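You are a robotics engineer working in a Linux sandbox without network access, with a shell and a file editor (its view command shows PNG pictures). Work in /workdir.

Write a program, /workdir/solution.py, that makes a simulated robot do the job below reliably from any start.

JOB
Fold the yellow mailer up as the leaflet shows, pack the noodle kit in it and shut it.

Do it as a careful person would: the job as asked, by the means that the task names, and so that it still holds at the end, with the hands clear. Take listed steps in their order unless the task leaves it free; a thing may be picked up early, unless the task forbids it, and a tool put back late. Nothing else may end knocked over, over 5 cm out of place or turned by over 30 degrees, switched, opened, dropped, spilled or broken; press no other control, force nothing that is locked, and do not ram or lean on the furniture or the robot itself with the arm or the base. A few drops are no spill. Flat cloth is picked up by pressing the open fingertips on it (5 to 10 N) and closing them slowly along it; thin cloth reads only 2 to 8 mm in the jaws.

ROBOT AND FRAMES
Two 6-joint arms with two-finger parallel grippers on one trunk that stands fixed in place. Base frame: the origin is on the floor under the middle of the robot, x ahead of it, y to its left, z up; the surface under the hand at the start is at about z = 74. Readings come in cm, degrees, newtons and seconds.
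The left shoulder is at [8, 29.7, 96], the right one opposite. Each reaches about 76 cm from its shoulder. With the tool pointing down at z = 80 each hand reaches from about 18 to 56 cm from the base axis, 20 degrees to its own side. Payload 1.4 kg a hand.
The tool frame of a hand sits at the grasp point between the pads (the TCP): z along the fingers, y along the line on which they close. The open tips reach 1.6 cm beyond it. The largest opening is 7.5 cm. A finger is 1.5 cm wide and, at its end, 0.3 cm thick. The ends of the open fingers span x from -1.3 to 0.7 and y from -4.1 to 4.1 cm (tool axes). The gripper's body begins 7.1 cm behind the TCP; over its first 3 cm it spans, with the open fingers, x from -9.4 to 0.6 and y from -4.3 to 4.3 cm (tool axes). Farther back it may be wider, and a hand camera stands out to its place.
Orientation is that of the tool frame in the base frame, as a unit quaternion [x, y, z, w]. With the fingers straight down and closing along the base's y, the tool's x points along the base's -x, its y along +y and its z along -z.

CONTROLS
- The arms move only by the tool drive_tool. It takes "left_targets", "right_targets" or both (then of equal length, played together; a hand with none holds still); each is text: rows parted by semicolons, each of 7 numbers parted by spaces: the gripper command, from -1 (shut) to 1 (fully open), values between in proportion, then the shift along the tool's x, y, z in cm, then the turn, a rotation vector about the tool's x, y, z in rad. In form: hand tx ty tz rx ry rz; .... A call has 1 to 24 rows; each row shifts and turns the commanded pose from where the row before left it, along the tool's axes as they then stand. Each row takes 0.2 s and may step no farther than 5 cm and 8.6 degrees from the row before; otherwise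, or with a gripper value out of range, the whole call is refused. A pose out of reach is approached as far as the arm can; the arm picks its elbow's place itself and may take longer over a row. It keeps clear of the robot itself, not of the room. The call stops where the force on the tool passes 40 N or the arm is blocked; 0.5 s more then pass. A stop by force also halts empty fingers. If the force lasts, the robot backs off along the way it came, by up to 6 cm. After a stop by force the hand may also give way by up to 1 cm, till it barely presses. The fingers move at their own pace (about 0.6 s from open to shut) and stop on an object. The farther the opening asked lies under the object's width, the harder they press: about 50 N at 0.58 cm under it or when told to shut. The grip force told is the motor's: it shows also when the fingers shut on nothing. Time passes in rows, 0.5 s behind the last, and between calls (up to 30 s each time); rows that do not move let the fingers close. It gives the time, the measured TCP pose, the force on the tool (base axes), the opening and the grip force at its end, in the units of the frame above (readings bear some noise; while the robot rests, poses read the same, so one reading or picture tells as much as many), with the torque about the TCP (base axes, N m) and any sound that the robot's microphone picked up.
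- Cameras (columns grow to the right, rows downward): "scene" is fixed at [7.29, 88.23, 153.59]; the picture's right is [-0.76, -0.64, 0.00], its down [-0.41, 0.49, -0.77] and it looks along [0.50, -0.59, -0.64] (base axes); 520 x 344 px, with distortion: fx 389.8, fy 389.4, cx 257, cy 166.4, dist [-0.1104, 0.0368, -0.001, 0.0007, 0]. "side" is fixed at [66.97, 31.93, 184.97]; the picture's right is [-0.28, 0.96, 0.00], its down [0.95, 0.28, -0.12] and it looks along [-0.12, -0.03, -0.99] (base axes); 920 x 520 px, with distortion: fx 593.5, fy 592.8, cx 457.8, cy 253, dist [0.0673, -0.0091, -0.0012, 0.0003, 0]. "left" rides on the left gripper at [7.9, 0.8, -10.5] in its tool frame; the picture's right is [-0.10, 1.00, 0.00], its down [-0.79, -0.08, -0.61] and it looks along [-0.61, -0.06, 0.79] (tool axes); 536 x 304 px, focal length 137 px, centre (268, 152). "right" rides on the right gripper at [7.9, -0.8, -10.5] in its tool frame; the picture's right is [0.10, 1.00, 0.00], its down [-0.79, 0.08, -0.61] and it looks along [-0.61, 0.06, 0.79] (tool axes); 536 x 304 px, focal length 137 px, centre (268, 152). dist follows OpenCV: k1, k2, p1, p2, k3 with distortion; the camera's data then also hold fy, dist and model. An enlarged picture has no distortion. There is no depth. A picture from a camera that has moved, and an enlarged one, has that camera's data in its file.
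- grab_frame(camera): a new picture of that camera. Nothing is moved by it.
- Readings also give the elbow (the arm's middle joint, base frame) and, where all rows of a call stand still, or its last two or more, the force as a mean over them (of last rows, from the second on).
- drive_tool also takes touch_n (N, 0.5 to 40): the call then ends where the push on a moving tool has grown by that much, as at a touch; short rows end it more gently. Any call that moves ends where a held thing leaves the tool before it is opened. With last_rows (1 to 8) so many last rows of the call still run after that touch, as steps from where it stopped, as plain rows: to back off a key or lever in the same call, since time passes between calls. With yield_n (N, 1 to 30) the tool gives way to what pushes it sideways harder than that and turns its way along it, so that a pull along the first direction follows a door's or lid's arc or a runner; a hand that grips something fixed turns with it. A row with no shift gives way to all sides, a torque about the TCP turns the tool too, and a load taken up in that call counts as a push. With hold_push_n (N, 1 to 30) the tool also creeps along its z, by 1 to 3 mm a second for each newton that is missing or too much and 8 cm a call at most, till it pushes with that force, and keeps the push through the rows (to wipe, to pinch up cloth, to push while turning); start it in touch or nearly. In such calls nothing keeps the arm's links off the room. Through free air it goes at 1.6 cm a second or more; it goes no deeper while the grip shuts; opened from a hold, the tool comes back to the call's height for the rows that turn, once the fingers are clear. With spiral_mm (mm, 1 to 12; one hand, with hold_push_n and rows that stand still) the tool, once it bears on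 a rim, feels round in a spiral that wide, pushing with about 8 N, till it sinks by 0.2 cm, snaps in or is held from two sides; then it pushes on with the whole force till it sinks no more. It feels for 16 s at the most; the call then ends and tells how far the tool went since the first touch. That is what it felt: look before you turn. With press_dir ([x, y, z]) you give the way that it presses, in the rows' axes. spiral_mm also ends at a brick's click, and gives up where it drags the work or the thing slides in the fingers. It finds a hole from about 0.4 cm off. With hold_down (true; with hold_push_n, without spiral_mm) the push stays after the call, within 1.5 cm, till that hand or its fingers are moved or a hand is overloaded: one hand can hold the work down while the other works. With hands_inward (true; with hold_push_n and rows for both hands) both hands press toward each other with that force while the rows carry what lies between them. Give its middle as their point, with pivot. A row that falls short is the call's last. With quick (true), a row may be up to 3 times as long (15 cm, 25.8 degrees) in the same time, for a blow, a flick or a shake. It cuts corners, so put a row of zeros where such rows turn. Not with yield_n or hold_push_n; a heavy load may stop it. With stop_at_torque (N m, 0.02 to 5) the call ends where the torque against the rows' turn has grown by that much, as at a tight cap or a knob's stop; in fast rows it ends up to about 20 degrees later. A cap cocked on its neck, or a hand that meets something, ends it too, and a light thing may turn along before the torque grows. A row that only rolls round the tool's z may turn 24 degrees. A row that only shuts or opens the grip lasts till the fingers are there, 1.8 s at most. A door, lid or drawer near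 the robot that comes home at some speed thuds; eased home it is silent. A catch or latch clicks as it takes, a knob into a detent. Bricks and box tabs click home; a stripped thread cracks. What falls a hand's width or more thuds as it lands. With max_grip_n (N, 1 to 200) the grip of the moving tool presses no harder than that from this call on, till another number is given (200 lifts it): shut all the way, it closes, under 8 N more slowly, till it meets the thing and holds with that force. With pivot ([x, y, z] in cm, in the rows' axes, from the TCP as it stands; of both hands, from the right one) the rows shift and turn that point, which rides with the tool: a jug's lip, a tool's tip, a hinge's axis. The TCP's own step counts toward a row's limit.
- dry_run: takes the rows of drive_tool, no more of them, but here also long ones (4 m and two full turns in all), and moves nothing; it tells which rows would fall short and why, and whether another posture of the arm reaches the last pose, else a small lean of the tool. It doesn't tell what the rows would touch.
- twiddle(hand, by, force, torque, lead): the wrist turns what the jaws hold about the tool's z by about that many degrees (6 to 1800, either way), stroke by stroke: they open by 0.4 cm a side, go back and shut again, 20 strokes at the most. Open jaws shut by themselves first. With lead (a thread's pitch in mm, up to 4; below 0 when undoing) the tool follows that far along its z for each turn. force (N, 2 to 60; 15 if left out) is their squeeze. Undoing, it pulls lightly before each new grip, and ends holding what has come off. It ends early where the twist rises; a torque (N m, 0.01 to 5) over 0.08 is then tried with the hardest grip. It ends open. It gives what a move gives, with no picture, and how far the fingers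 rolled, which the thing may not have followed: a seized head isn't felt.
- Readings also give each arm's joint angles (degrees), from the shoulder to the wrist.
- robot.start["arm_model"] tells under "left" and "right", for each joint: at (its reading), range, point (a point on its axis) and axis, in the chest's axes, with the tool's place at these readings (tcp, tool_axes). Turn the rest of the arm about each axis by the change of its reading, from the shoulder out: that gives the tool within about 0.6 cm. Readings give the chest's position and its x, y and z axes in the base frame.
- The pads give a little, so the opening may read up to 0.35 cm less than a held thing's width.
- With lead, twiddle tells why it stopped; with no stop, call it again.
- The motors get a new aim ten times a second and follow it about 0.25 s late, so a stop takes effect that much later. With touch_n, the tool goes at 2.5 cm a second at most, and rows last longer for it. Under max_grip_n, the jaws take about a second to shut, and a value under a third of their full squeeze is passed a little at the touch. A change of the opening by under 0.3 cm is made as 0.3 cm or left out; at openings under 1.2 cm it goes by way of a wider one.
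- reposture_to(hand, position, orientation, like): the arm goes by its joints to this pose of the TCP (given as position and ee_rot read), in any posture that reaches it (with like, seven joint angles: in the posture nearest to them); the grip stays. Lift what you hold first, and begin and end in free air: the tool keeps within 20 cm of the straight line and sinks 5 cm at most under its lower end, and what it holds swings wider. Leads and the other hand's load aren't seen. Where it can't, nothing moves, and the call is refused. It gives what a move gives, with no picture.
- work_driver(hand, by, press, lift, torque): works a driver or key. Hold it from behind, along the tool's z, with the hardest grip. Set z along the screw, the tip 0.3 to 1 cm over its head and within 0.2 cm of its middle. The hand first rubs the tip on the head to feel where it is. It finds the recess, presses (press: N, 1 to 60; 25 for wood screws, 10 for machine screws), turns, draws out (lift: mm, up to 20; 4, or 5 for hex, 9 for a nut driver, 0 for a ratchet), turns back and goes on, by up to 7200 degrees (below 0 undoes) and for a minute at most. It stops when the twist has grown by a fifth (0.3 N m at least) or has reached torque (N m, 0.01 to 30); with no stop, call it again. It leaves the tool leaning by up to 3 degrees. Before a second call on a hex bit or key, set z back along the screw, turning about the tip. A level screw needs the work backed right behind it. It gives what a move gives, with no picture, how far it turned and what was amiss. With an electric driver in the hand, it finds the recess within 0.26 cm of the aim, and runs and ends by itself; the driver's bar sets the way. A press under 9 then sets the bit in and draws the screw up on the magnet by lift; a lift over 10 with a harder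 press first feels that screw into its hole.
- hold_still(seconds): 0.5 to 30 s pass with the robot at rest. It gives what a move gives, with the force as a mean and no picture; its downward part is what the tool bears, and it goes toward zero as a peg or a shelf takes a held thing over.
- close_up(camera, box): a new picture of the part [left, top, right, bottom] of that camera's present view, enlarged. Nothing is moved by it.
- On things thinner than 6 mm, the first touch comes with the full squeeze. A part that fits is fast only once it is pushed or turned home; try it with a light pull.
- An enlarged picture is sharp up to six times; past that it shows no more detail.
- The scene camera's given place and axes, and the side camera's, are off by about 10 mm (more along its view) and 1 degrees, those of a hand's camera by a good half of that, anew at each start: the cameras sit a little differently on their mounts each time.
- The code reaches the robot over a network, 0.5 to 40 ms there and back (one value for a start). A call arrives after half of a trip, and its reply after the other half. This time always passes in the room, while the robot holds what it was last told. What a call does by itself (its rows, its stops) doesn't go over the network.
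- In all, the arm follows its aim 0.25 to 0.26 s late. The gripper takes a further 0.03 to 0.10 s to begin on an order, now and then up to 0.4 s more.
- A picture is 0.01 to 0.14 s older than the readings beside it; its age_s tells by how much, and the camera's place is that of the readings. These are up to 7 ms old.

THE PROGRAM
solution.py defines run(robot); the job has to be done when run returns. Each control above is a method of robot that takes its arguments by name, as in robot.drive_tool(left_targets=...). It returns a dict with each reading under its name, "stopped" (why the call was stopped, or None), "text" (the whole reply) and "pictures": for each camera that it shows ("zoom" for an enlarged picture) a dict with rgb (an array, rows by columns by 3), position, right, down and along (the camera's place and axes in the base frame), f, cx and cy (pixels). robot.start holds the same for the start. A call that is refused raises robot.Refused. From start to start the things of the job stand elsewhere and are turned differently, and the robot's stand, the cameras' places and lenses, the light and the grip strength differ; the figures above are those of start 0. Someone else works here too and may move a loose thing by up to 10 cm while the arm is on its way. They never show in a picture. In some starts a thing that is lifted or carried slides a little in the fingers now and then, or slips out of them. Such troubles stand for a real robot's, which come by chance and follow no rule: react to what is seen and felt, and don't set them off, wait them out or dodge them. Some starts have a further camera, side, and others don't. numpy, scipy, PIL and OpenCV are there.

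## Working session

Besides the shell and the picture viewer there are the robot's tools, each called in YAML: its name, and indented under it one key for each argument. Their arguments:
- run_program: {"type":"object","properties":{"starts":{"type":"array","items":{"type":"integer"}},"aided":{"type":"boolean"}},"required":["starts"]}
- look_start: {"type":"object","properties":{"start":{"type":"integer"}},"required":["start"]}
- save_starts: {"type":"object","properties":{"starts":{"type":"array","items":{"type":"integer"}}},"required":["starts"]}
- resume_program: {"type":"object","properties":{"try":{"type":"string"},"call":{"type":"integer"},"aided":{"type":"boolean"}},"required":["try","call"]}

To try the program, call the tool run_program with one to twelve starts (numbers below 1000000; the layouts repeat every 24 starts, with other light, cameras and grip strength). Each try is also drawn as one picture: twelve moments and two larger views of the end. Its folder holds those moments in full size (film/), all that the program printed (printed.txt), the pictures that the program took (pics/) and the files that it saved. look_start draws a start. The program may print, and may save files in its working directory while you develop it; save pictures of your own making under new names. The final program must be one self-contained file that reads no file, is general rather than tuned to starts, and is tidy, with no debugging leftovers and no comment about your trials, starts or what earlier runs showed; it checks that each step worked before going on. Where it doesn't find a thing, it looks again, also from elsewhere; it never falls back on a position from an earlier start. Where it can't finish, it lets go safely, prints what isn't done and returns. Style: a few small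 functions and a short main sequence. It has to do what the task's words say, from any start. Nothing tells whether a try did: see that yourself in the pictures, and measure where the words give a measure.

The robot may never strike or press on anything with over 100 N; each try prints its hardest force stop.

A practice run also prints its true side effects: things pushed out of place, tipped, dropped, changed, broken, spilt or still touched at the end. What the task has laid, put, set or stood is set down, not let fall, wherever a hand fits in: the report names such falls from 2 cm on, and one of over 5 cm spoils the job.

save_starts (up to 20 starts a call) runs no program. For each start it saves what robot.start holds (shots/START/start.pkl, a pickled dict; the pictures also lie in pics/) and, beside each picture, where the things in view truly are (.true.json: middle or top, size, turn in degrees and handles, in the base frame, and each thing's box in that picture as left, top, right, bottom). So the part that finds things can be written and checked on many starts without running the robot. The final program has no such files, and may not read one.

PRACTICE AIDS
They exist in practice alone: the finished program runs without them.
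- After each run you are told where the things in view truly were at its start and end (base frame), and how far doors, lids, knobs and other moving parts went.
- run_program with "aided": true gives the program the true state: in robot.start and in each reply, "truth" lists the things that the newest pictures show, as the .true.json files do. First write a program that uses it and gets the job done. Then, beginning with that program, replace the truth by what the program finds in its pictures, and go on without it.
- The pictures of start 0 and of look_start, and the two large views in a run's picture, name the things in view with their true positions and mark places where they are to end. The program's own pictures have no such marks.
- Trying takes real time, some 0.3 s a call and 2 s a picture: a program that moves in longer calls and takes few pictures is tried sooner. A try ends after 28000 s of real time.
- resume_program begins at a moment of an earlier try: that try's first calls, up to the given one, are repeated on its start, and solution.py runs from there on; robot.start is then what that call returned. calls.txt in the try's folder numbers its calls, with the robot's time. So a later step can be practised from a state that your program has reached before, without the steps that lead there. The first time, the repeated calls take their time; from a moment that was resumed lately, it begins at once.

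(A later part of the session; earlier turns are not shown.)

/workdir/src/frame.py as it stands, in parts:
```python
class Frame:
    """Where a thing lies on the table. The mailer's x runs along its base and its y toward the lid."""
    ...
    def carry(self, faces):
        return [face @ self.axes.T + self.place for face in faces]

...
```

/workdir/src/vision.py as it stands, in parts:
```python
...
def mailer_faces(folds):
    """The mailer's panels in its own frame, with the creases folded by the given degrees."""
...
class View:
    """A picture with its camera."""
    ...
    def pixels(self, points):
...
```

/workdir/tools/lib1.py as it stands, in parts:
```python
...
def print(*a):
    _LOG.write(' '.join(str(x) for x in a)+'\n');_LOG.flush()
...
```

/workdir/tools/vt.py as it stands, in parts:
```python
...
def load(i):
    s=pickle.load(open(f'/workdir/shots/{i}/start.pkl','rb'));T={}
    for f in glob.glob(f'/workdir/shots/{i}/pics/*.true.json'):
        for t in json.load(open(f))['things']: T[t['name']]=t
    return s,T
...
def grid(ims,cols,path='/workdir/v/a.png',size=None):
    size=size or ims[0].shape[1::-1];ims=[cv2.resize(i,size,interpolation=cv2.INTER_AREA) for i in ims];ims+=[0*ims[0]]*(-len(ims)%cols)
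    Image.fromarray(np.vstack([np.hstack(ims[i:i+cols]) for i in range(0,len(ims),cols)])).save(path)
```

```bash
cd /workdir && cat src/steps.py
```

```text
# ---- Holding and moving ----

FLAT_HOME, HOME, KIT_REST = Frame(41, 1, 2), Frame(42, 0, -90), Frame(63, -25, 185)


def let_go(arms, hands=HANDS):
    """Opens the jaws on whatever they hold and draws back the hands that are down."""
    for hand in hands:
        pose = arms.pose(hand)
        if np.linalg.norm(pose[0][:2] - HOME.place[:2]) < 22 or pose[0][2] < TABLE_Z + 10:
            with suppress(Trouble):
                arms.move(hand, [(*pose, min(WIDEST, arms.width(hand) + 2)), pose, lifted(backed(pose, 7), 3)], step=2)


@contextmanager
def drawing_back(arms, hand):
    """In trouble this hand goes first, while the other still holds the mailer."""
    try:
        yield
    except Trouble:
        let_go(arms, [hand])
        raise


@contextmanager
def holding_down(arms, hand, pose, force, height, aside=(0, 0, 0)):
    """The shut fingertips press on a place meanwhile. They come down and leave a little aside of it."""
    arms.gap[hand] = 0
    arms.travel({hand: (pose[0] + aside + 2 * UP, pose[1])}, height)
    touch = arms.feel_down({hand: lifted(pose, 1)})[hand]
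    note('touch', hand, round(touch[0][2] - pose[0][2], 2))  #dev
    arms.move(hand, [loaded(hand, touch, -force * UP)], step=1)
    with drawing_back(arms, other(hand)):
        yield
    arms.move(hand, [lifted(touch, .5), lifted(touch, 6), (touch[0] + aside + 10 * UP, touch[1])])


def pinch(arms, hand, poses, depth, height, gap):
    """Comes down over an upright panel and shuts the jaws on it at the last of the poses."""
    arms.gap[hand] = gap
    arms.travel({hand: backed(poses[0], depth)}, height)
    arms.move(hand, [*poses, (*poses[-1], 0), poses[-1], poses[-1]], max_grip_n=25)
    if not .04 < arms.width(hand) < .5:
        raise Trouble('the jaws did not get the card')


def release(arms, hand, pose):
    arms.move(hand, [pose, (*lifted(pose, .2), 3), lifted(pose, .2), lifted(pose, 8)], step=2)


@contextmanager
def holding_wall(mailer, hand, lean=0):
    """Pinches the front wall, slides the mailer to where both hands reach all of it, and bears down meanwhile."""
    def grip(f):
        out = SIDE[hand] * f.x
        return f.at(5 * SIDE[hand], -6.6 + 3 * sin(lean), 3), tool_axes(out, 18 * out + lean * f.y)

    arms, start = mailer.arms, mailer.frame
    pinch(arms, hand, [grip(start)], 6, OVER_LID if start.local(arms.aim(hand)[0])[1] > 0 else 12, 4)
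    legs = 2 + int(abs(wrap(start.yaw - HOME.yaw)) / 15)
    arms.move(hand, [lifted(grip(start.toward(HOME, share)), .15) for share in np.linspace(0, 1, legs)], step=1.5)
    arms.move(hand, [loaded(hand, grip(HOME), -12 * UP)], step=1)
    mailer.frame = HOME
    with drawing_back(arms, other(hand)):
        yield mailer.look(hands=[other(hand)])
    release(arms, hand, grip(HOME))


def drag_blank(arms, start, goal):
    """Draws the flat blank over the table by a fingertip of each hand."""
    middle, way = start.toward(goal, .5), [start.toward(goal, share) for share in np.linspace(0, 1, 7)]

    def path(hand, height):
        spot = middle.local(middle.place + (0, -10 * SIDE[hand], height))
        return leaning(hand, lambda lean: [(f.at(*spot), tool_axes(turn(UP, f.yaw - middle.yaw) @ toward_shoulder(hand, middle.at(*spot)),
                                                                   lean * toward_shoulder(hand, f.at(*spot)))) for f in way], 10)

    arms.gap.update(left=0, right=0)
    arms.travel({hand: lifted(path(hand, 0)[0], 2) for hand in HANDS}, 8)
    touch = arms.feel_down({hand: lifted(path(hand, 0)[0], 1) for hand in HANDS})
    note('touch', *[round(touch[h][0][2] - TABLE_Z, 2) for h in HANDS])  #dev
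    paths = {hand: path(hand, touch[hand][0][2] - TABLE_Z) for hand in HANDS}
    arms.move_both({hand: [loaded(hand, pose, -7 * UP) for pose in paths[hand]] for hand in HANDS}, step=1.5)
    for _ in range(3):
        short = {hand: (paths[hand][-1][0] - arms.pose(hand)[0]) * (1, 1, 0) for hand in HANDS}
        arms.move_both({hand: [(arms.aim(hand)[0] + short[hand], arms.aim(hand)[1])] for hand in HANDS}, step=1)
    angles(arms, 'dragged', hands=HANDS)  #dev
    arms.move_both({hand: [arms.pose(hand), lifted(arms.pose(hand), 5)] for hand in HANDS}, step=1.5)


def place_blank(mailer):
    """Brings the blank before the robot with its lid to the left, on a track that keeps the lid clear of all else."""
    def track(yaw):
        return Frame(*FLAT_HOME.place[:2] + (np.interp(yaw, (30, 60), (0, 8)), .5 * max(0, -100 - yaw)), yaw)

    for _ in range(12):
        f = mailer.look()
        yaw = wrap(f.yaw)
        off, askew = np.linalg.norm(track(yaw).place - f.place), yaw - FLAT_HOME.yaw
        if off < 2 and abs(askew) < 6:
            return
        goal = track(yaw if off > 8 else yaw - np.clip(askew + 3 * np.sign(askew), -45, 45))
        note('drag to', goal.place[:2], round(goal.yaw))  #dev
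        drag_blank(mailer.arms, f, f.toward(goal, min(1, 20 / max(1, off))))
    raise Trouble('the blank would not slide into place')


# ---- Folding the tray ----

class Crease:
    """A crease on the table and the way that its panel swings."""

    def __init__(self, place, inward):
        self.place, self.inward = place, inward
        self.along = np.cross(UP, inward)
        self.along *= -np.sign(self.along[0])

    def at(self, radius, angle):
        return self.place + radius * (sin(angle) * UP - cos(angle) * self.inward)

    def angle(self, point):
        return np.degrees(np.arctan2((point - self.place)[2], (self.place - point) @ self.inward))

    def axes(self, lean, tilt=15):
        """A tool whose jaws close across the crease and that leans outward and a little toward the robot."""
        return tool_axes(self.along, -lean * self.inward) @ turn((0, 1, 0), -tilt)


WALL, BASE, LID = 6.2, 13.2, 24.7
PRIES = cycle([(45, 3, 2.5), (60, 8, 2.8), (75, 5, 2.2)])


def pry(arms, hand, crease, width):
    """Takes the flat blank up about a crease: the fingertips push against its edge and carry it up.
    Where they lose the edge, they try with another twist, lean and push."""
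    for twist, lean, push in islice(PRIES, 4):
        axes = tool_axes(crease.along * cos(twist) + crease.inward * sin(twist), 9 * crease.along + lean * crease.inward)
        arms.gap[hand] = 0
        arms.travel({hand: (crease.at(width + 1.8, 0) + 2 * UP, axes)}, 4)
        table = arms.feel_down({hand: (crease.at(width + 1.8, 0) + UP, axes)})[hand][0][2] - TABLE_Z
        edge = lambda angle, inside: (crease.at(width, angle) + inside * crease.inward + table * UP, axes)
        arms.move(hand, [edge(-1.2, -1.8), edge(-1.2, push)], step=.7)
        arms.move(hand, [edge(angle, push) for angle in (*np.arange(-.6, 3.1, .6), *range(5, 45, 3))])
        angles(arms, 'pried %d %d %.1f table %.2f' % (twist, lean, push, table), hands=[hand])  #dev
        kept = arms.lag(hand) @ crease.inward > .6
        if kept:
            arms.wait(5)
        arms.move(hand, [edge(40, -2), edge(25, -5)], step=2)
        if kept:
            return
    raise Trouble('the edge of the blank could not be lifted')


def get_under(arms, hand, crease, width):
    """Puts the fingertips under a panel that has been pried up and stays a little raised."""
    outside, under = ((crease.at(radius, 0) + 1.2 * UP, crease.axes(63)) for radius in (width + 3, width - 1.5))
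    arms.gap[hand] = 0
    arms.travel({hand: outside}, 5)
    arms.move(hand, [under], step=2)
    angles(arms, 'under', hands=[hand])  #dev


def sweep(arms, hand, crease, stations):
    """Pushes a panel up from below by stations of (radius, angle, lean)."""
    arms.push(hand, [(crease.at(radius, angle), crease.axes(lean)) for radius, angle, lean in stations], step=1.5)
    angles(arms, 'swept', hands=[hand])  #dev


def overfold(arms, hand, crease, lean):
    """Presses a wall far in and keeps it there till the crease has set."""
    for angle in range(136, 161, 2):
        arms.move(hand, [(crease.at(4.3, angle), crease.axes(lean))])
        if crease.angle(arms.pose(hand)[0]) > 141:
            break
    arms.wait(25)
    angles(arms, 'over %d tip %d' % (angle, crease.angle(arms.pose(hand)[0])), hands=[hand])  #dev
    arms.move(hand, [(crease.at(4.3, angle), crease.axes(min(55, 170 - angle))) for angle in range(130, 69, -20)]
              + [(crease.at(14, 35), crease.axes(45))], step=1.5)


def bracing_base(mailer):
    f = mailer.frame
    return holding_down(mailer.arms, 'left', (f.at(0, 1.5), tool_axes(-f.x, -42 * f.x - 9 * f.y)), 16, OVER_LID, -4 * f.y)


def front_crease(f):
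    return Crease(f.at(3.5, -6.6), f.y)


def raise_ends(mailer):
    """Bends the back and the front crease so far that both ends of the blank stay off the table."""
    place_blank(mailer)
    arms, f = mailer.arms, mailer.frame
    with holding_down(arms, 'left', (f.at(3, 9.7), tool_axes(-f.x, 42 * f.y)), 18, 10):
        pry(arms, 'right', Crease(f.at(3, 6.6), f.y), BASE + WALL)
        get_under(arms, 'right', front_crease(f), WALL)
    with bracing_base(mailer):
        sweep(arms, 'right', front_crease(f), [(4.3, 30, 62), (4.3, 60, 60)])
        arms.move('right', [(front_crease(f).at(10, 20), front_crease(f).axes(60))])


def fold_back_wall(mailer):
    arms, f = mailer.arms, mailer.frame
    crease = Crease(f.at(0, 6.6), -f.y)
    with holding_down(arms, 'right', (f.at(0, -5), tool_axes(-f.x, -45 * f.y)), 18, 10):
        get_under(arms, 'left', crease, LID)
        sweep(arms, 'left', crease, [(22, 5, 64), (22, 15, 66), (22, 25, 68), (21, 38, 70), (18, 50, 72), (13, 65, 72), (11, 85, 68),
                                     (8, 100, 62), (4.6, 105, 58), (4.3, 120, 50)])
        overfold(arms, 'left', crease, 25)


def fold_front_wall(mailer):
    arms, crease = mailer.arms, front_crease(mailer.frame)
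    with bracing_base(mailer):
        get_under(arms, 'right', crease, WALL)
        sweep(arms, 'right', crease, [(4.3, 42, 62), (4.3, 85, 55), (4.3, 115, 42)])
        overfold(arms, 'right', crease, 36)


# An ear is swept by rows of (radius, angle, height, lean, roll); a back ear is pushed low, lest its wall tip forward.
EAR_SWEEP = {'front': [(11, -22, 3.6, 44, 76), (7.5, -35, 2.4, 44, 76), (5, -42, 2.4, 44, 76), (4.2, -20, 2.4, 44, 76),
                       (4.2, 10, 2.4, 44, 76), (4.2, 40, 2.4, 44, 76), (4.2, 70, 2.4, 44, 76)],
             'back': [(10, -24, 3.6, 58, 0), (7.5, -38, 1.6, 58, 0), (5.6, -45, 1.5, 58, 0), (5, -20, 1.5, 58, 0),
                      (4.8, 10, 1.6, 58, 0), (4.5, 40, 2.3, 55, 0), (4.3, 60, 2.6, 48, 20), (4.2, 80, 2.6, 44, 55)]}
EAR_OVERFOLD = [(4.2, 100, 2.4, 44, 74), (4.2, 120, 2.3, 40, 74), (4.2, 150, 1.9, 36, 74)]
EAR_RETREAT = [(4.2, 120, 2.1, 40, 74), (4.5, 100, 2.4, 44, 74), (5, 70, 2.4, 44, 74), (7, 40, 2.4, 44, 74), (11, 30, 4, 44, 74)]


def fold_ear(arms, hand, f, wall):
    out, end = SIDE[hand] * f.x, 1 if wall == 'back' else -1

    def at(radius, angle, height, lean, roll):
        return (f.at(SIDE[hand] * (10.3 + radius * cos(angle)), end * (6.9 - radius * sin(angle)), height),
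                tool_axes(-out * sin(roll) - f.y * cos(roll), lean * out - (5 + 2 * end + 12 * cos(roll)) * f.y))

    arms.gap[hand] = 0
    arms.travel({hand: at(*EAR_SWEEP[wall][0])}, 9)
    arms.push(hand, [at(*row) for row in EAR_SWEEP[wall] + EAR_OVERFOLD], step=1.5)
    arms.wait(10)
    angles(arms, 'ear', hands=[hand])  #dev
    arms.move(hand, [at(*row) for row in EAR_RETREAT], step=2)


def fold_ears(mailer, hand):
    with holding_wall(mailer, other(hand), -3) as f:
        for wall in ('front', 'back'):
            fold_ear(mailer.arms, hand, f, wall)


def wing_grip(f, hand, wing, forward=0.):
    """The jaws on a wing of the upright lid that is folded by so many degrees."""
    out = SIDE[hand] * f.x
    pose = f.at(13.3 * SIDE[hand], 6.6 - forward, 13.5), tool_axes(out, 46 * out)
    return swung(pose, f.at(9.76 * SIDE[hand], 6.6 - forward), -SIDE[hand] * UP, wing)


def stand_lid(mailer, hand):
    """Takes the lid by a wing, stands the back wall upright on its ears and bends the wing back out of the side's way."""
    arms, f = mailer.arms, mailer.frame
    behind = 14.5 * cos(mailer.folds['back'])
    pinch(arms, hand, [wing_grip(f, hand, 0, -behind), wing_grip(f, hand, 0)], 5, 17, WIDEST)
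    angles(arms, 'wing held', hands=[hand])  #dev
    arms.move(hand, [wing_grip(f, hand, wing, .3) for wing in (0, -9, -18, -18, -18, -18)])
    angles(arms, 'wing back', hands=[hand])  #dev
    loose = wing_grip(f, hand, -5)
    arms.move(hand, [loose, (*loose, 4), backed(loose, 6)])
    angles(arms, 'stood', hands=[hand])  #dev


# The inner wall is rolled over by rows of (its angle from upright, the upper fingertip's radius, lean).
ROLL = [(20, 2.6, 60), (40, 2.8, 58), (60, 3.1, 55), (90, 3.5, 48), (120, 3.9, 36), (142, 4.1, 16), (158, 4.2, -9)]


def roll_over(arms, hand, root):
    """The upper fingertip rolls the inner wall over while the lower one backs the outer wall. Gives the pose of the jaws, shut on both."""
    def fork(angle, radius, lean):
        inside = .4 * sin(angle / 2) + radius * sin(angle)
        gap = (inside + np.interp(angle, (20, 90), (.9, 0)) + 4 * max(0, -sin(lean))) / cos(lean)
        upper = root.place + inside * root.inward + (6.4 + radius * cos(angle)) * UP
        return upper - gap / 2 * (sin(lean) * UP + cos(lean) * root.inward), root.axes(lean), gap

    for row in ROLL:
        arms.push(hand, [fork(*row)], step=1, max_grip_n=30)
        if VERBOSE: angles(arms, str(row), hands=[hand], cam=hand)  #dev
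    for _ in range(3):
        arms.move(hand, [(*fork(180, 3.9, lean)[:2], 0) for lean in (-9, -9, -9, -6, -3, 0, 2, 2)], step=1)
        angles(arms, 'shut', hands=[hand], cam=hand)  #dev
        if .45 < arms.width(hand) < .75:
            return arms.pose(hand)
    raise Trouble('an inner wall would not roll over')


def seat_tabs(arms, hand, pose, clicked):
    """Eases the grip on both walls of a side and strokes the inner one down, rocking a little, till its tabs click home."""
    for grip in (12, 7):
        arms.move(hand, [pose] * 5, max_grip_n=grip)
    for depth, rock in (.3, 0), (.6, 0), (.8, 0), (1, -2.5), (1.1, 2.5), (1.2, -4), (1.3, 4), (1.5, 0):
        if clicked():
            break
        arms.move(hand, [swung(lifted(pose, -depth), pose[0], pose[1][:, 0], rock)])
        angles(arms, 'down %.1f' % depth, hands=[hand], cam=hand)  #dev
    release(arms, hand, arms.pose(hand))


def side_crease(f, hand):
    return Crease(f.at(10.6 * SIDE[hand], -2), -SIDE[hand] * f.x)


def raise_side(mailer, hand):
    """One hand tips the mailer up by its front wall, so that the other gets under a side and swings it up."""
    arms, holder = mailer.arms, other(hand)
    with holding_wall(mailer, holder) as f:
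        root, bearing = side_crease(f, hand), arms.aim(holder)
        arms.move(holder, [lifted(arms.pose(holder), 4)], step=1.5)
        get_under(arms, hand, root, 12.6)
        arms.move(holder, [bearing], step=1.5)
        sweep(arms, hand, root, [(11.3, 20, 66), (11, 40, 68), (10, 60, 68), (8, 75, 65), (5, 80, 62)])
        arms.move(hand, [(root.at(15, 30), root.axes(62))])


def roll_side(mailer, hand):
    """Swings a side up and rolls its inner wall over the ears into the slots."""
    arms, clicks = mailer.arms, mailer.arms.clicks
    with holding_wall(mailer, other(hand)) as f:
        stand_lid(mailer, hand)
        root = side_crease(f, hand)
        arms.gap[hand] = 0
        arms.travel({hand: (root.at(15, 10), root.axes(63))}, 13)
        sweep(arms, hand, root, [(9.5, 15, 63), (9.5, 38, 68), (5, 38, 66), (5, 60, 65), (5.2, 80, 62)])
        seat_tabs(arms, hand, roll_over(arms, hand, root), lambda: arms.clicks > clicks)


# ---- The kit ----

def kit_grip(kit, tilt):
    """The jaws close across the kit; the tool leans toward the kit's own x."""
    return kit.at(0, 0, 1.3), tool_axes(kit.x, tilt * kit.x)


def plan_kit_grip(kit, goal):
    """The kit, named from its better end, and the tool's tilt with which the right hand takes it to a goal; or None."""
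    ends = sorted((Frame(*kit.place[:2], kit.yaw + half) for half in (0, 180)), key=lambda end: -end.x @ goal.x)
    for end, tilt in product(ends, (20, 30, 40)):
        way = [kit_grip(end.toward(goal, share), tilt) for share in np.linspace(0, 1, 5)]
        if min(slack('right', pose) for pose in way + [lifted(way[0], 7), lifted(way[-1], 7)]) > 6:
            return end, tilt
    return None


def draw_kit(arms, kit):
    """Draws a kit that is out of the jaws' reach nearer, by a fingertip on its nearer end."""
    spot = min((kit.at(x, 0, KIT_HEIGHT) for x in (-5.5, 5.5)), key=lambda p: np.linalg.norm(p - SHOULDER['right']))
    toward = toward_shoulder('right', spot)
    pose = leaning('right', lambda lean: [(spot + height * UP, tool_axes(toward, lean * toward)) for height in (0, 5)], 20)[0]
    arms.gap['right'] = 0
    arms.travel({'right': lifted(pose, 2)}, 10)
    tip, axes = arms.feel_down({'right': lifted(pose, 1)})['right']
    arms.move('right', [loaded('right', (tip + way * toward, axes), -5 * UP) for way in range(0, 13, 2)], step=1)
    angles(arms, 'drawn', hands=['right'])  #dev
    arms.move('right', [lifted(arms.pose('right'), 8)])


def grip_kit(arms, spot, goal):
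    """Finds the kit and takes it in the right hand. Gives its frame and the tool's tilt."""
    for _ in range(5):
        kit = find_kit(arms, spot)
        spot, plan = kit.place, plan_kit_grip(kit, goal)
        if plan is None:
            draw_kit(arms, kit)
            spot = spot + 10 * toward_shoulder('right', spot)
            continue
        grip = kit_grip(*plan)
        arms.gap['right'] = WIDEST
        arms.travel({'right': lifted(grip, 6)}, 10)
        arms.move('right', [grip, grip, (*grip, 0), grip, grip], step=2, max_grip_n=12)
        angles(arms, 'kit gripped', hands=['right'])  #dev
        if abs(arms.width('right') - KIT_WIDTH) < .6:
            return plan
        arms.move('right', [(*grip, WIDEST), grip, lifted(grip, 8)])
    raise Trouble('the noodle kit could not be gripped')


def set_kit_aside(arms):
    kit, tilt = grip_kit(arms, None, KIT_REST)
    rest = kit_grip(KIT_REST, tilt)
    arms.move('right', [lifted(kit_grip(kit.toward(KIT_REST, share), tilt), .9) for share in np.linspace(0, 1, 5)]
              + [rest, rest, (*rest, WIDEST), rest, lifted(rest, 7)], step=2)


def pack_kit(mailer):
    arms, f = mailer.arms, mailer.frame
    beside = Frame(*f.at(23, -1)[:2], f.yaw)
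    kit, tilt = grip_kit(arms, KIT_REST.place, beside)
    tip, axes = kit_grip(Frame(*f.at(0, -.5)[:2], f.yaw), tilt)
    goal = tip + .3 * UP, turn(f.x, 8) @ axes
    arms.move('right', [lifted(kit_grip(kit.toward(beside, share), tilt), .9) for share in np.linspace(0, 1, 5)]
              + [lifted(kit_grip(beside, tilt), 8), lifted(goal, 8), lifted(goal, 1.2)], step=2)
    angles(arms, 'kit over', hands=['right']);true_kit(arms)  #dev
    arms.move('right', [lifted(goal, -.1), (*goal, WIDEST), goal, lifted(goal, 11)], step=1.5)
    angles(arms, 'kit in', hands=['right']);true_kit(arms)  #dev


# ---- The lid ----

def crease_wings(mailer):
    """Both hands pinch a wing and twist it forward."""
    def grip(hand, wing):
        return wing_grip(f, hand, wing)

    arms, f = mailer.arms, mailer.frame
    arms.gap.update(left=6, right=6)
    arms.travel({hand: lifted(backed(grip(hand, 0), 3), 3) for hand in HANDS}, 19)
    arms.move_both({hand: [grip(hand, 0), (*grip(hand, 0), 0), grip(hand, 0)] for hand in HANDS}, max_grip_n=25)
    angles(arms, 'wings pinched', hands=HANDS)  #dev
    arms.move_both({hand: [lifted(grip(hand, wing), -.3) for wing in range(10, 101, 10)] for hand in HANDS})
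    arms.wait(3)
    angles(arms, 'wings in', hands=HANDS)  #dev
    arms.move_both({hand: [grip(hand, 85), grip(hand, 70), grip(hand, 55), (*grip(hand, 55), 4), backed(grip(hand, 55), 6)] for hand in HANDS})


def press_wing(mailer, hand):
    """Folds a wing nearly flat against the lid, so that it springs back to about a right angle."""
    def jaws(x, behind, gap):
        return f.at(x * SIDE[hand], 6.6 + behind - gap / 2, 13.4), tool_axes(SIDE[hand] * f.x, 52 * SIDE[hand] * f.x), gap

    arms = mailer.arms
    with holding_wall(mailer, other(hand)) as f:
        arms.gap[hand] = 5
        arms.travel({hand: jaws(17.5, 1.5, 5)}, 16)
        arms.move(hand, [jaws(*row) for row in [(13.5, 1.5, 5), (11.5, 1.2, 5), (10, .8, 4.7), (8.5, .5, 4), (6.5, .3, 3.2), (6.5, .1, 2)]], step=1)
        arms.wait(8)
        angles(arms, 'pressed', hands=[hand], cam=hand)  #dev
        arms.move(hand, [jaws(6.5, .8, 4), jaws(16.5, .8, 4)], step=2)


def crease_tuck(mailer):
    def grip(tuck, lid, sink=0.):
        pose = swung((f.at(1, 6.6, 20.9), tool_axes(f.x, 28 * f.x)), f.at(0, 6.6, 19.25), f.x, tuck)
        return swung(lifted(pose, -sink), f.at(0, 6.6, 6.3), f.x, lid)

    arms, f = mailer.arms, mailer.frame
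    pinch(arms, 'right', [grip(0, 0)], 5.5, OVER_LID, 6)
    angles(arms, 'tuck pinched', hands=['right'])  #dev
    arms.move('right', [grip(tuck, -tuck / 4.4, 1.2) for tuck in range(20, 111, 10)])
    arms.wait(10)
    angles(arms, 'tuck over', hands=['right'])  #dev
    arms.move('right', [grip(80, -5, .7), grip(60, 15, .7), grip(60, 5), (*grip(60, 5), 4), backed(grip(60, 5), 6)])


# The lid is brought down by rows of (its angle, the tuck flap's, the front fingertip's way down the flap, lean).
SHUTTING = [(20, 110, 3.5, 0), (40, 116, 3.5, 0), (55, 120, 3.5, 8), (66, 120, 3.5, 14), (73, 115, 3, 15)]


def astride(f, lid, tuck, down, lean, spare=0.):
    """The jaws over the lid's front crease, with one fingertip on the tuck flap and the other on the lid."""
    way = lambda angle: cos(angle) * UP - sin(angle) * f.y
    front = f.at(1.5, 6.6, 6.8) + 12.95 * way(lid) + down * way(lid + tuck)
    gap = min(WIDEST, down * sin(tuck) / cos(lid - lean) + spare)
    return front + gap / 2 * way(lean - 90), turn(f.x, lean) @ tool_axes(f.x, 35 * f.x), gap


def shut_lid(mailer):
    """Leads the tuck flap in behind the front wall, then presses the lid home with the rear fingertip."""
    arms, f = mailer.arms, mailer.frame
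    lid, tuck = min(50, mailer.folds.get('lid', 0)), mailer.folds['tuck']
    first = astride(f, lid, tuck, 3.5, 0, 1.5)
    arms.gap['right'] = first[2]
    arms.travel({'right': lifted(first, 2)}, OVER_LID)
    for row in [(lid, max(tuck, 100), 3.5, 0, .7)] + [row for row in SHUTTING if row[0] > lid]:
        arms.push('right', [astride(f, *row)], step=1, max_grip_n=15)
        angles(arms, str(row), hands=['right'], cam='scene')  #dev
    for height in np.arange(8.8, 5.6, -.3):
        arms.move('right', [(f.at(1.5, -4.4, height), tool_axes(f.x, 35 * f.x), WIDEST)], step=1)
        angles(arms, 'press %.1f' % height, hands=['right'], cam='scene')  #dev
        if height < 7.2 and arms.force('right')[2] > 10:
            break
    arms.wait(20)
    arms.move('right', [lifted(arms.aim('right'), 8)], step=1.5)


# ---- The job ----

def attempt(arms, what, step, done, tries=5):
    """Does a step until it is seen to have worked."""
    for _ in range(tries):
        try:
            step()
        except Trouble as trouble:
            note('  trouble in', what, trouble)  #dev
            let_go(arms)
        if done():
            return
    raise Trouble(what)


def fold(mailer, what, step, wanted, also=None):
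    """Works on creases until each stands at its wanted angle at least; also tells of others that give meanwhile."""
    def done():
        mailer.look({**{name: least + 10 for name, least in wanted.items()}, **(also or {})})
        return all(mailer.folds[name] > least for name, least in wanted.items())

    attempt(mailer.arms, what, step, done)


def lock_side(mailer, hand):
    def done():
        mailer.look({f'{hand} side': 90, f'{hand} rim': 88, f'{hand} liner': 92, 'back': 88})
        return mailer.arms.clicks > clicks

    clicks = mailer.arms.clicks
    attempt(mailer.arms, f'the {hand} side is not locked', lambda: roll_side(mailer, hand), done)
```

```bash
cd /workdir && ls tools; nproc; python3 - <<'E'
import pickle,glob,collections
rows=[]
for p in sorted(glob.glob('runs/*/look*.pkl')):
    d=pickle.load(open(p,'rb'))
    rows.append((p,tuple(d['expected']),len(d['views'])))
c=collections.Counter((r[1],r[2]) for r in rows)
for k,v in c.items(): print(v,k)
E
cat tools/mont.py; cat tools/logs.sh; cat tools/ed.py
```

```text
calfit.py
crop.py
ed.py
exp_side.py
geo.py
kin.py
last.sh
lay.py
lib0.py
lib1.py
logs.sh
mont.py
rect.py
top.py
vt.py
2
19 (('left side', 'left rim', 'left liner', 'back'), 3)
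42 ((), 2)
9 (('right side', 'right rim', 'right liner', 'back'), 3)
3 (('left side', 'back'), 3)
3 (('right side', 'back'), 3)
25 ((), 3)
9 (('front',), 3)
6 (('tuck',), 3)
8 (('back', 'lid', 'tuck', 'left back ear', 'right back ear'), 3)
8 (('front', 'left front ear', 'right front ear'), 3)
2 (('right front ear', 'right back ear', 'back'), 3)
2 (('left front ear', 'left back ear', 'back'), 3)
3 (('left wing', 'right wing'), 3)
3 (('right wing',), 3)
2 (('left wing',), 3)
2 (('lid', 'tuck'), 3)
2 (('front', 'back'), 3)
1 (('back', 'lid', 'left back ear', 'right back ear'), 3)
import sys
from PIL import Image, ImageDraw
def mont(files,out,cols,scale=1.0,label=True):
    ims=[Image.open(f).convert('RGB') for f in files]
    w=int(max(i.width for i in ims)*scale);h=int(max(i.height for i in ims)*scale)
    rows=(len(ims)+cols-1)//cols
    M=Image.new('RGB',(w*cols,h*rows))
    for k,i in enumerate(ims):
        i=i.resize((int(i.width*scale),int(i.height*scale)),Image.LANCZOS)
        if label: ImageDraw.Draw(i).text((3,3),'/'.join(files[k].split('/')[-3:]),fill=(0,255,0))
        M.paste(i,((k%cols)*w,(k//cols)*h))
    M.save(out)
if __name__=='__main__':
    mont(sys.argv[4:],sys.argv[1],int(sys.argv[2]),float(sys.argv[3]))
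#!/bin/bash
# usage: logs.sh run [grep pattern]
cd /workdir; for D in runs/$1_*; do echo "### $D"; grep -E "${2:-.}" $D/log.txt | cut -c1-${W:-200}; grep -v '^$' $D/printed.txt | tail -3; done
def sub(path,a,b):
    path='/workdir/src/'+path+'.py' if '.' not in path else path
    s=open(path).read();assert s.count(a)==1,(path,s.count(a),a);open(path,'w').write(s.replace(a,b))
def between(path,a,b,new):
    path='/workdir/src/'+path+'.py' if '.' not in path else path
    s=open(path).read();i=s.index(a);j=s.index(b,i) if b else len(s);open(path,'w').write(s[:i]+new+s[j:])
```

```bash
cd /workdir && python3 - <<'E'
import pickle,glob,collections
for p in sorted(glob.glob('runs/*/look*.pkl')):
    d=pickle.load(open(p,'rb'))
    if d['expected']: print(p[5:],' '.join('%s=%.0f%s'%(''.join(w[0] for w in n.split()),d['now'][n][0],'?' if d['now'][n][1]>3 else '') for n in d['expected']),end=' | ')
E
cat tools/vt.py
```

```text
115_start4/look154.pkl ls=0 lr=1 ll=77 b=84? | 115_start4/look241.pkl ls=0 lr=1 ll=80 b=85? | 115_start4/look325.pkl ls=0 lr=1 ll=81 b=84? | 115_start4/look349.pkl ls=0 lr=1 ll=81 b=89? | 115_start4/look68.pkl ls=0 lr=1 ll=73 b=85? | 116_start4/look67.pkl ls=51 lr=30 ll=74 b=83? | 117_start4/look56.pkl ls=52 lr=33 ll=71 b=84? | 118_start4/look137.pkl rs=49 rr=1 rl=-4 b=87 | 118_start4/look21.pkl ls=34 b=77? | 118_start4/look42.pkl rs=34 b=76? | 118_start4/look91.pkl ls=90 lr=88 ll=91 b=87? | 119_start1/look140.pkl f=27 | 119_start1/look172.pkl t=28 | 119_start1/look208.pkl b=88 l=0 t=22 lbe=-12 rbe=-12 | 119_start1/look247.pkl f=65 lfe=0 rfe=0 | 119_start1/look291.pkl f=68 lfe=0 rfe=0 | 119_start1/look337.pkl f=72 lfe=0 rfe=0 | 119_start1/look384.pkl f=72 lfe=0 rfe=0 | 119_start1/look431.pkl f=72 lfe=0 rfe=0 | 119_start3/look203.pkl f=0 | 119_start3/look249.pkl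 f=2 | 119_start3/look273.pkl f=19 | 119_start3/look297.pkl t=27 | 119_start3/look333.pkl b=90 l=1 t=24 lbe=-13 rbe=-13 | 119_start3/look361.pkl f=84 lfe=-1 rfe=-1 | 119_start3/look402.pkl rfe=89 rbe=92 b=79? | 119_start3/look444.pkl lfe=89 lbe=90 b=81? | 119_start3/look469.pkl ls=33 b=80? | 119_start3/look494.pkl rs=35 b=79? | 119_start3/look523.pkl ls=55 lr=23 ll=46 b=75? | 119_start3/look565.pkl ls=51 lr=36 ll=69 b=83? | 119_start3/look584.pkl ls=51 lr=39 ll=77 b=90? | 119_start3/look619.pkl ls=57 lr=36 ll=69 b=83? | 119_start3/look644.pkl ls=59 lr=30 ll=70 b=80? | 119_start5/look185.pkl f=21 | 119_start5/look207.pkl t=23 | 119_start5/look241.pkl b=85 l=-0 t=23 lbe=-5 rbe=-5 | 119_start5/look268.pkl f=87 lfe=-6 rfe=-6 | 119_start5/look309.pkl rfe=90 rbe=92 b=75? | 119_start5/look351.pkl lfe=90 lbe=90 b=77? | 119_start5/look376.pkl ls=34 b=76? | 119_start5/look401.pkl rs=34 b=75? | 119_start5/look444.pkl ls=90 lr=89 ll=92 b=87? | 119_start5/look468.pkl rs=39 rr=1 rl=-0 b=90 | 119_start5/look496.pkl rs=49 rr=19 rl=-8 b=87 | 119_start5/look536.pkl rs=90 rr=75 rl=100 b=88 | 119_start5/look566.pkl lw=45 rw=82 | 119_start5/look583.pkl rw=84 | 119_start5/look601.pkl lw=90 | 119_start5/look613.pkl t=63 | 119_start5/look647.pkl l=39 t=82 | 119_start7/look192.pkl f=0 | 119_start7/look237.pkl f=0 | 119_start7/look287.pkl f=1 | 119_start7/look312.pkl f=24 | 119_start7/look336.pkl t=23 | 119_start7/look349.pkl b=0 l=-0 t=23 lbe=0 rbe=0 | 119_start7/look361.pkl b=-0 l=-0 t=23 lbe=0 rbe=0 | 119_start7/look373.pkl b=0 l=-0 t=23 lbe=0 rbe=0 | 119_start7/look385.pkl b=-0 l=-0 t=23 lbe=0 rbe=0 | 119_start7/look397.pkl b=0 l=-0 t=23 lbe=0 rbe=0 | 122_start3/look34.pkl ls=48 lr=53 ll=2 b=90? | 123_start5/look110.pkl rs=90 rr=89 rl=91 b=89 | 123_start5/look57.pkl ls=90 lr=88 ll=92 b=87? |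 124_start3/look55.pkl ls=90 lr=88 ll=92 b=86? | 124_start3/look65.pkl rs=34 rr=1 rl=1 b=87 | 125_start5/look30.pkl lw=55 rw=56 | 125_start5/look48.pkl rw=89 | 125_start5/look66.pkl lw=90 | 125_start5/look78.pkl t=63 | 126_start5/look42.pkl l=92 t=88 | 127_start3/look109.pkl rw=66 | 127_start3/look61.pkl rs=90 rr=74 rl=103 b=89 | 127_start3/look91.pkl lw=56 rw=55 | 128_start3/look53.pkl rs=90 rr=73 rl=106 b=90 | 129_start5/look53.pkl ls=52 lr=53 ll=60 b=86? | 130_start3/look52.pkl rs=90 rr=88 rl=92 b=90 | 131_start5/look65.pkl ls=52 lr=30 ll=74 b=83? | 132_start7/look50.pkl f=1 b=14 | 133_start1/look100.pkl f=81 lfe=0 rfe=0 | 133_start1/look39.pkl f=30 b=9 | 133_start1/look75.pkl b=87 l=0 lbe=-11 rbe=-11 | import pickle,json,glob,time,sys
exec(''.join(open('/workdir/src/%s.py'%n).read() for n in ('motion','frame','vision')))
from PIL import Image
np.set_printoptions(precision=2,suppress=True,linewidth=200)
def load(i):
    s=pickle.load(open(f'/workdir/shots/{i}/start.pkl','rb'));T={}
    for f in glob.glob(f'/workdir/shots/{i}/pics/*.true.json'):
        for t in json.load(open(f))['things']: T[t['name']]=t
    return s,T
def loadpic(png):
    p=json.load(open(png[:-4]+'.json'));p={k:(np.array(v) if isinstance(v,list) else v) for k,v in p.items()};p['rgb']=np.array(Image.open(png).convert('RGB'));return p
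def overlay(view,faces,colour='yellow',s=2):
    im=cv2.resize(view.picture['rgb'],None,fx=s,fy=s,interpolation=cv2.INTER_CUBIC)
    for f in faces: cv2.polylines(im,[np.round(16*((view.pixels(f)+.5)*s-.5)).astype('i4')],True,(0,0,255),1,cv2.LINE_AA,4)
    fo,n,sp,_=view.outline(faces,colour,3)
    for p in sp: cv2.circle(im,tuple(int(v) for v in np.round(16*((p+.5)*s-.5))),20,(0,255,0),-1,cv2.LINE_AA,4)
    return im
_d=pickle.load(open('/workdir/runs/090_start10/data.pkl','rb'))[0];MOUNT={}
for h,pose,_,p in _d:
    if _ is not None: MOUNT[h]=((p['position']-pose[0])@pose[1],pose[1].T@np.stack([p[k] for k in('right','down','along')],1))
def view_of(png,errors=None):
    name=png[:-4].split('_')[-1];p=loadpic(png);rd=None
    if name in HANDS:
        A=Rotation.from_matrix(np.stack([p[k] for k in('right','down','along')],1)@MOUNT[name][1].T).as_matrix();rd=(p['position']-A@MOUNT[name][0],A)
    return View(name,p,rd,np.zeros(15) if errors is None else errors[name])
def grid(ims,cols,path='/workdir/v/a.png',size=None):
    size=size or ims[0].shape[1::-1];ims=[cv2.resize(i,size,interpolation=cv2.INTER_AREA) for i in ims];ims+=[0*ims[0]]*(-len(ims)%cols)
    Image.fromarray(np.vstack([np.hstack(ims[i:i+cols]) for i in range(0,len(ims),cols)])).save(path)
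```

```bash
cd /workdir && cat > tools/lk.py <<'E'
exec(open('/workdir/tools/vt.py').read())
def look(p):
    d=pickle.load(open('/workdir/runs/'+p,'rb'))
    d['V']=[View(n,pic,r,d['errors'][n]) for n,pic,r in d['views']];d['T']={n:v[0] for n,v in d['now'].items()}
    return d
def crop(view,faces,im,s,size=(520,340)):
    px=np.concatenate([view.pixels(f) for f in faces]);h,w=view.yellow.shape
    lo=np.clip(px.min(0)-8,0,(w,h));hi=np.clip(px.max(0)+8,0,(w,h));c=(lo+hi)/2;k=max((hi-lo)/size)
    M=np.array([[1/k/s,0,size[0]/2-c[0]/k],[0,1/k/s,size[1]/2-c[1]/k]]);return cv2.warpAffine(im,M,size,flags=cv2.INTER_CUBIC)
E
python3 - <<'E'
exec(open('/workdir/tools/lk.py').read())
ims=[]
for p in ['133_start1/look100.pkl','119_start5/look309.pkl','119_start3/look469.pkl','125_start5/look48.pkl']:
    d=look(p);F=Frame(*d['true']).carry(mailer_faces(d['T']))
    for v in d['V']: ims.append(crop(v,F,v.picture['rgb'],1))
grid(ims,3)
E
```

```text
(no output)
```

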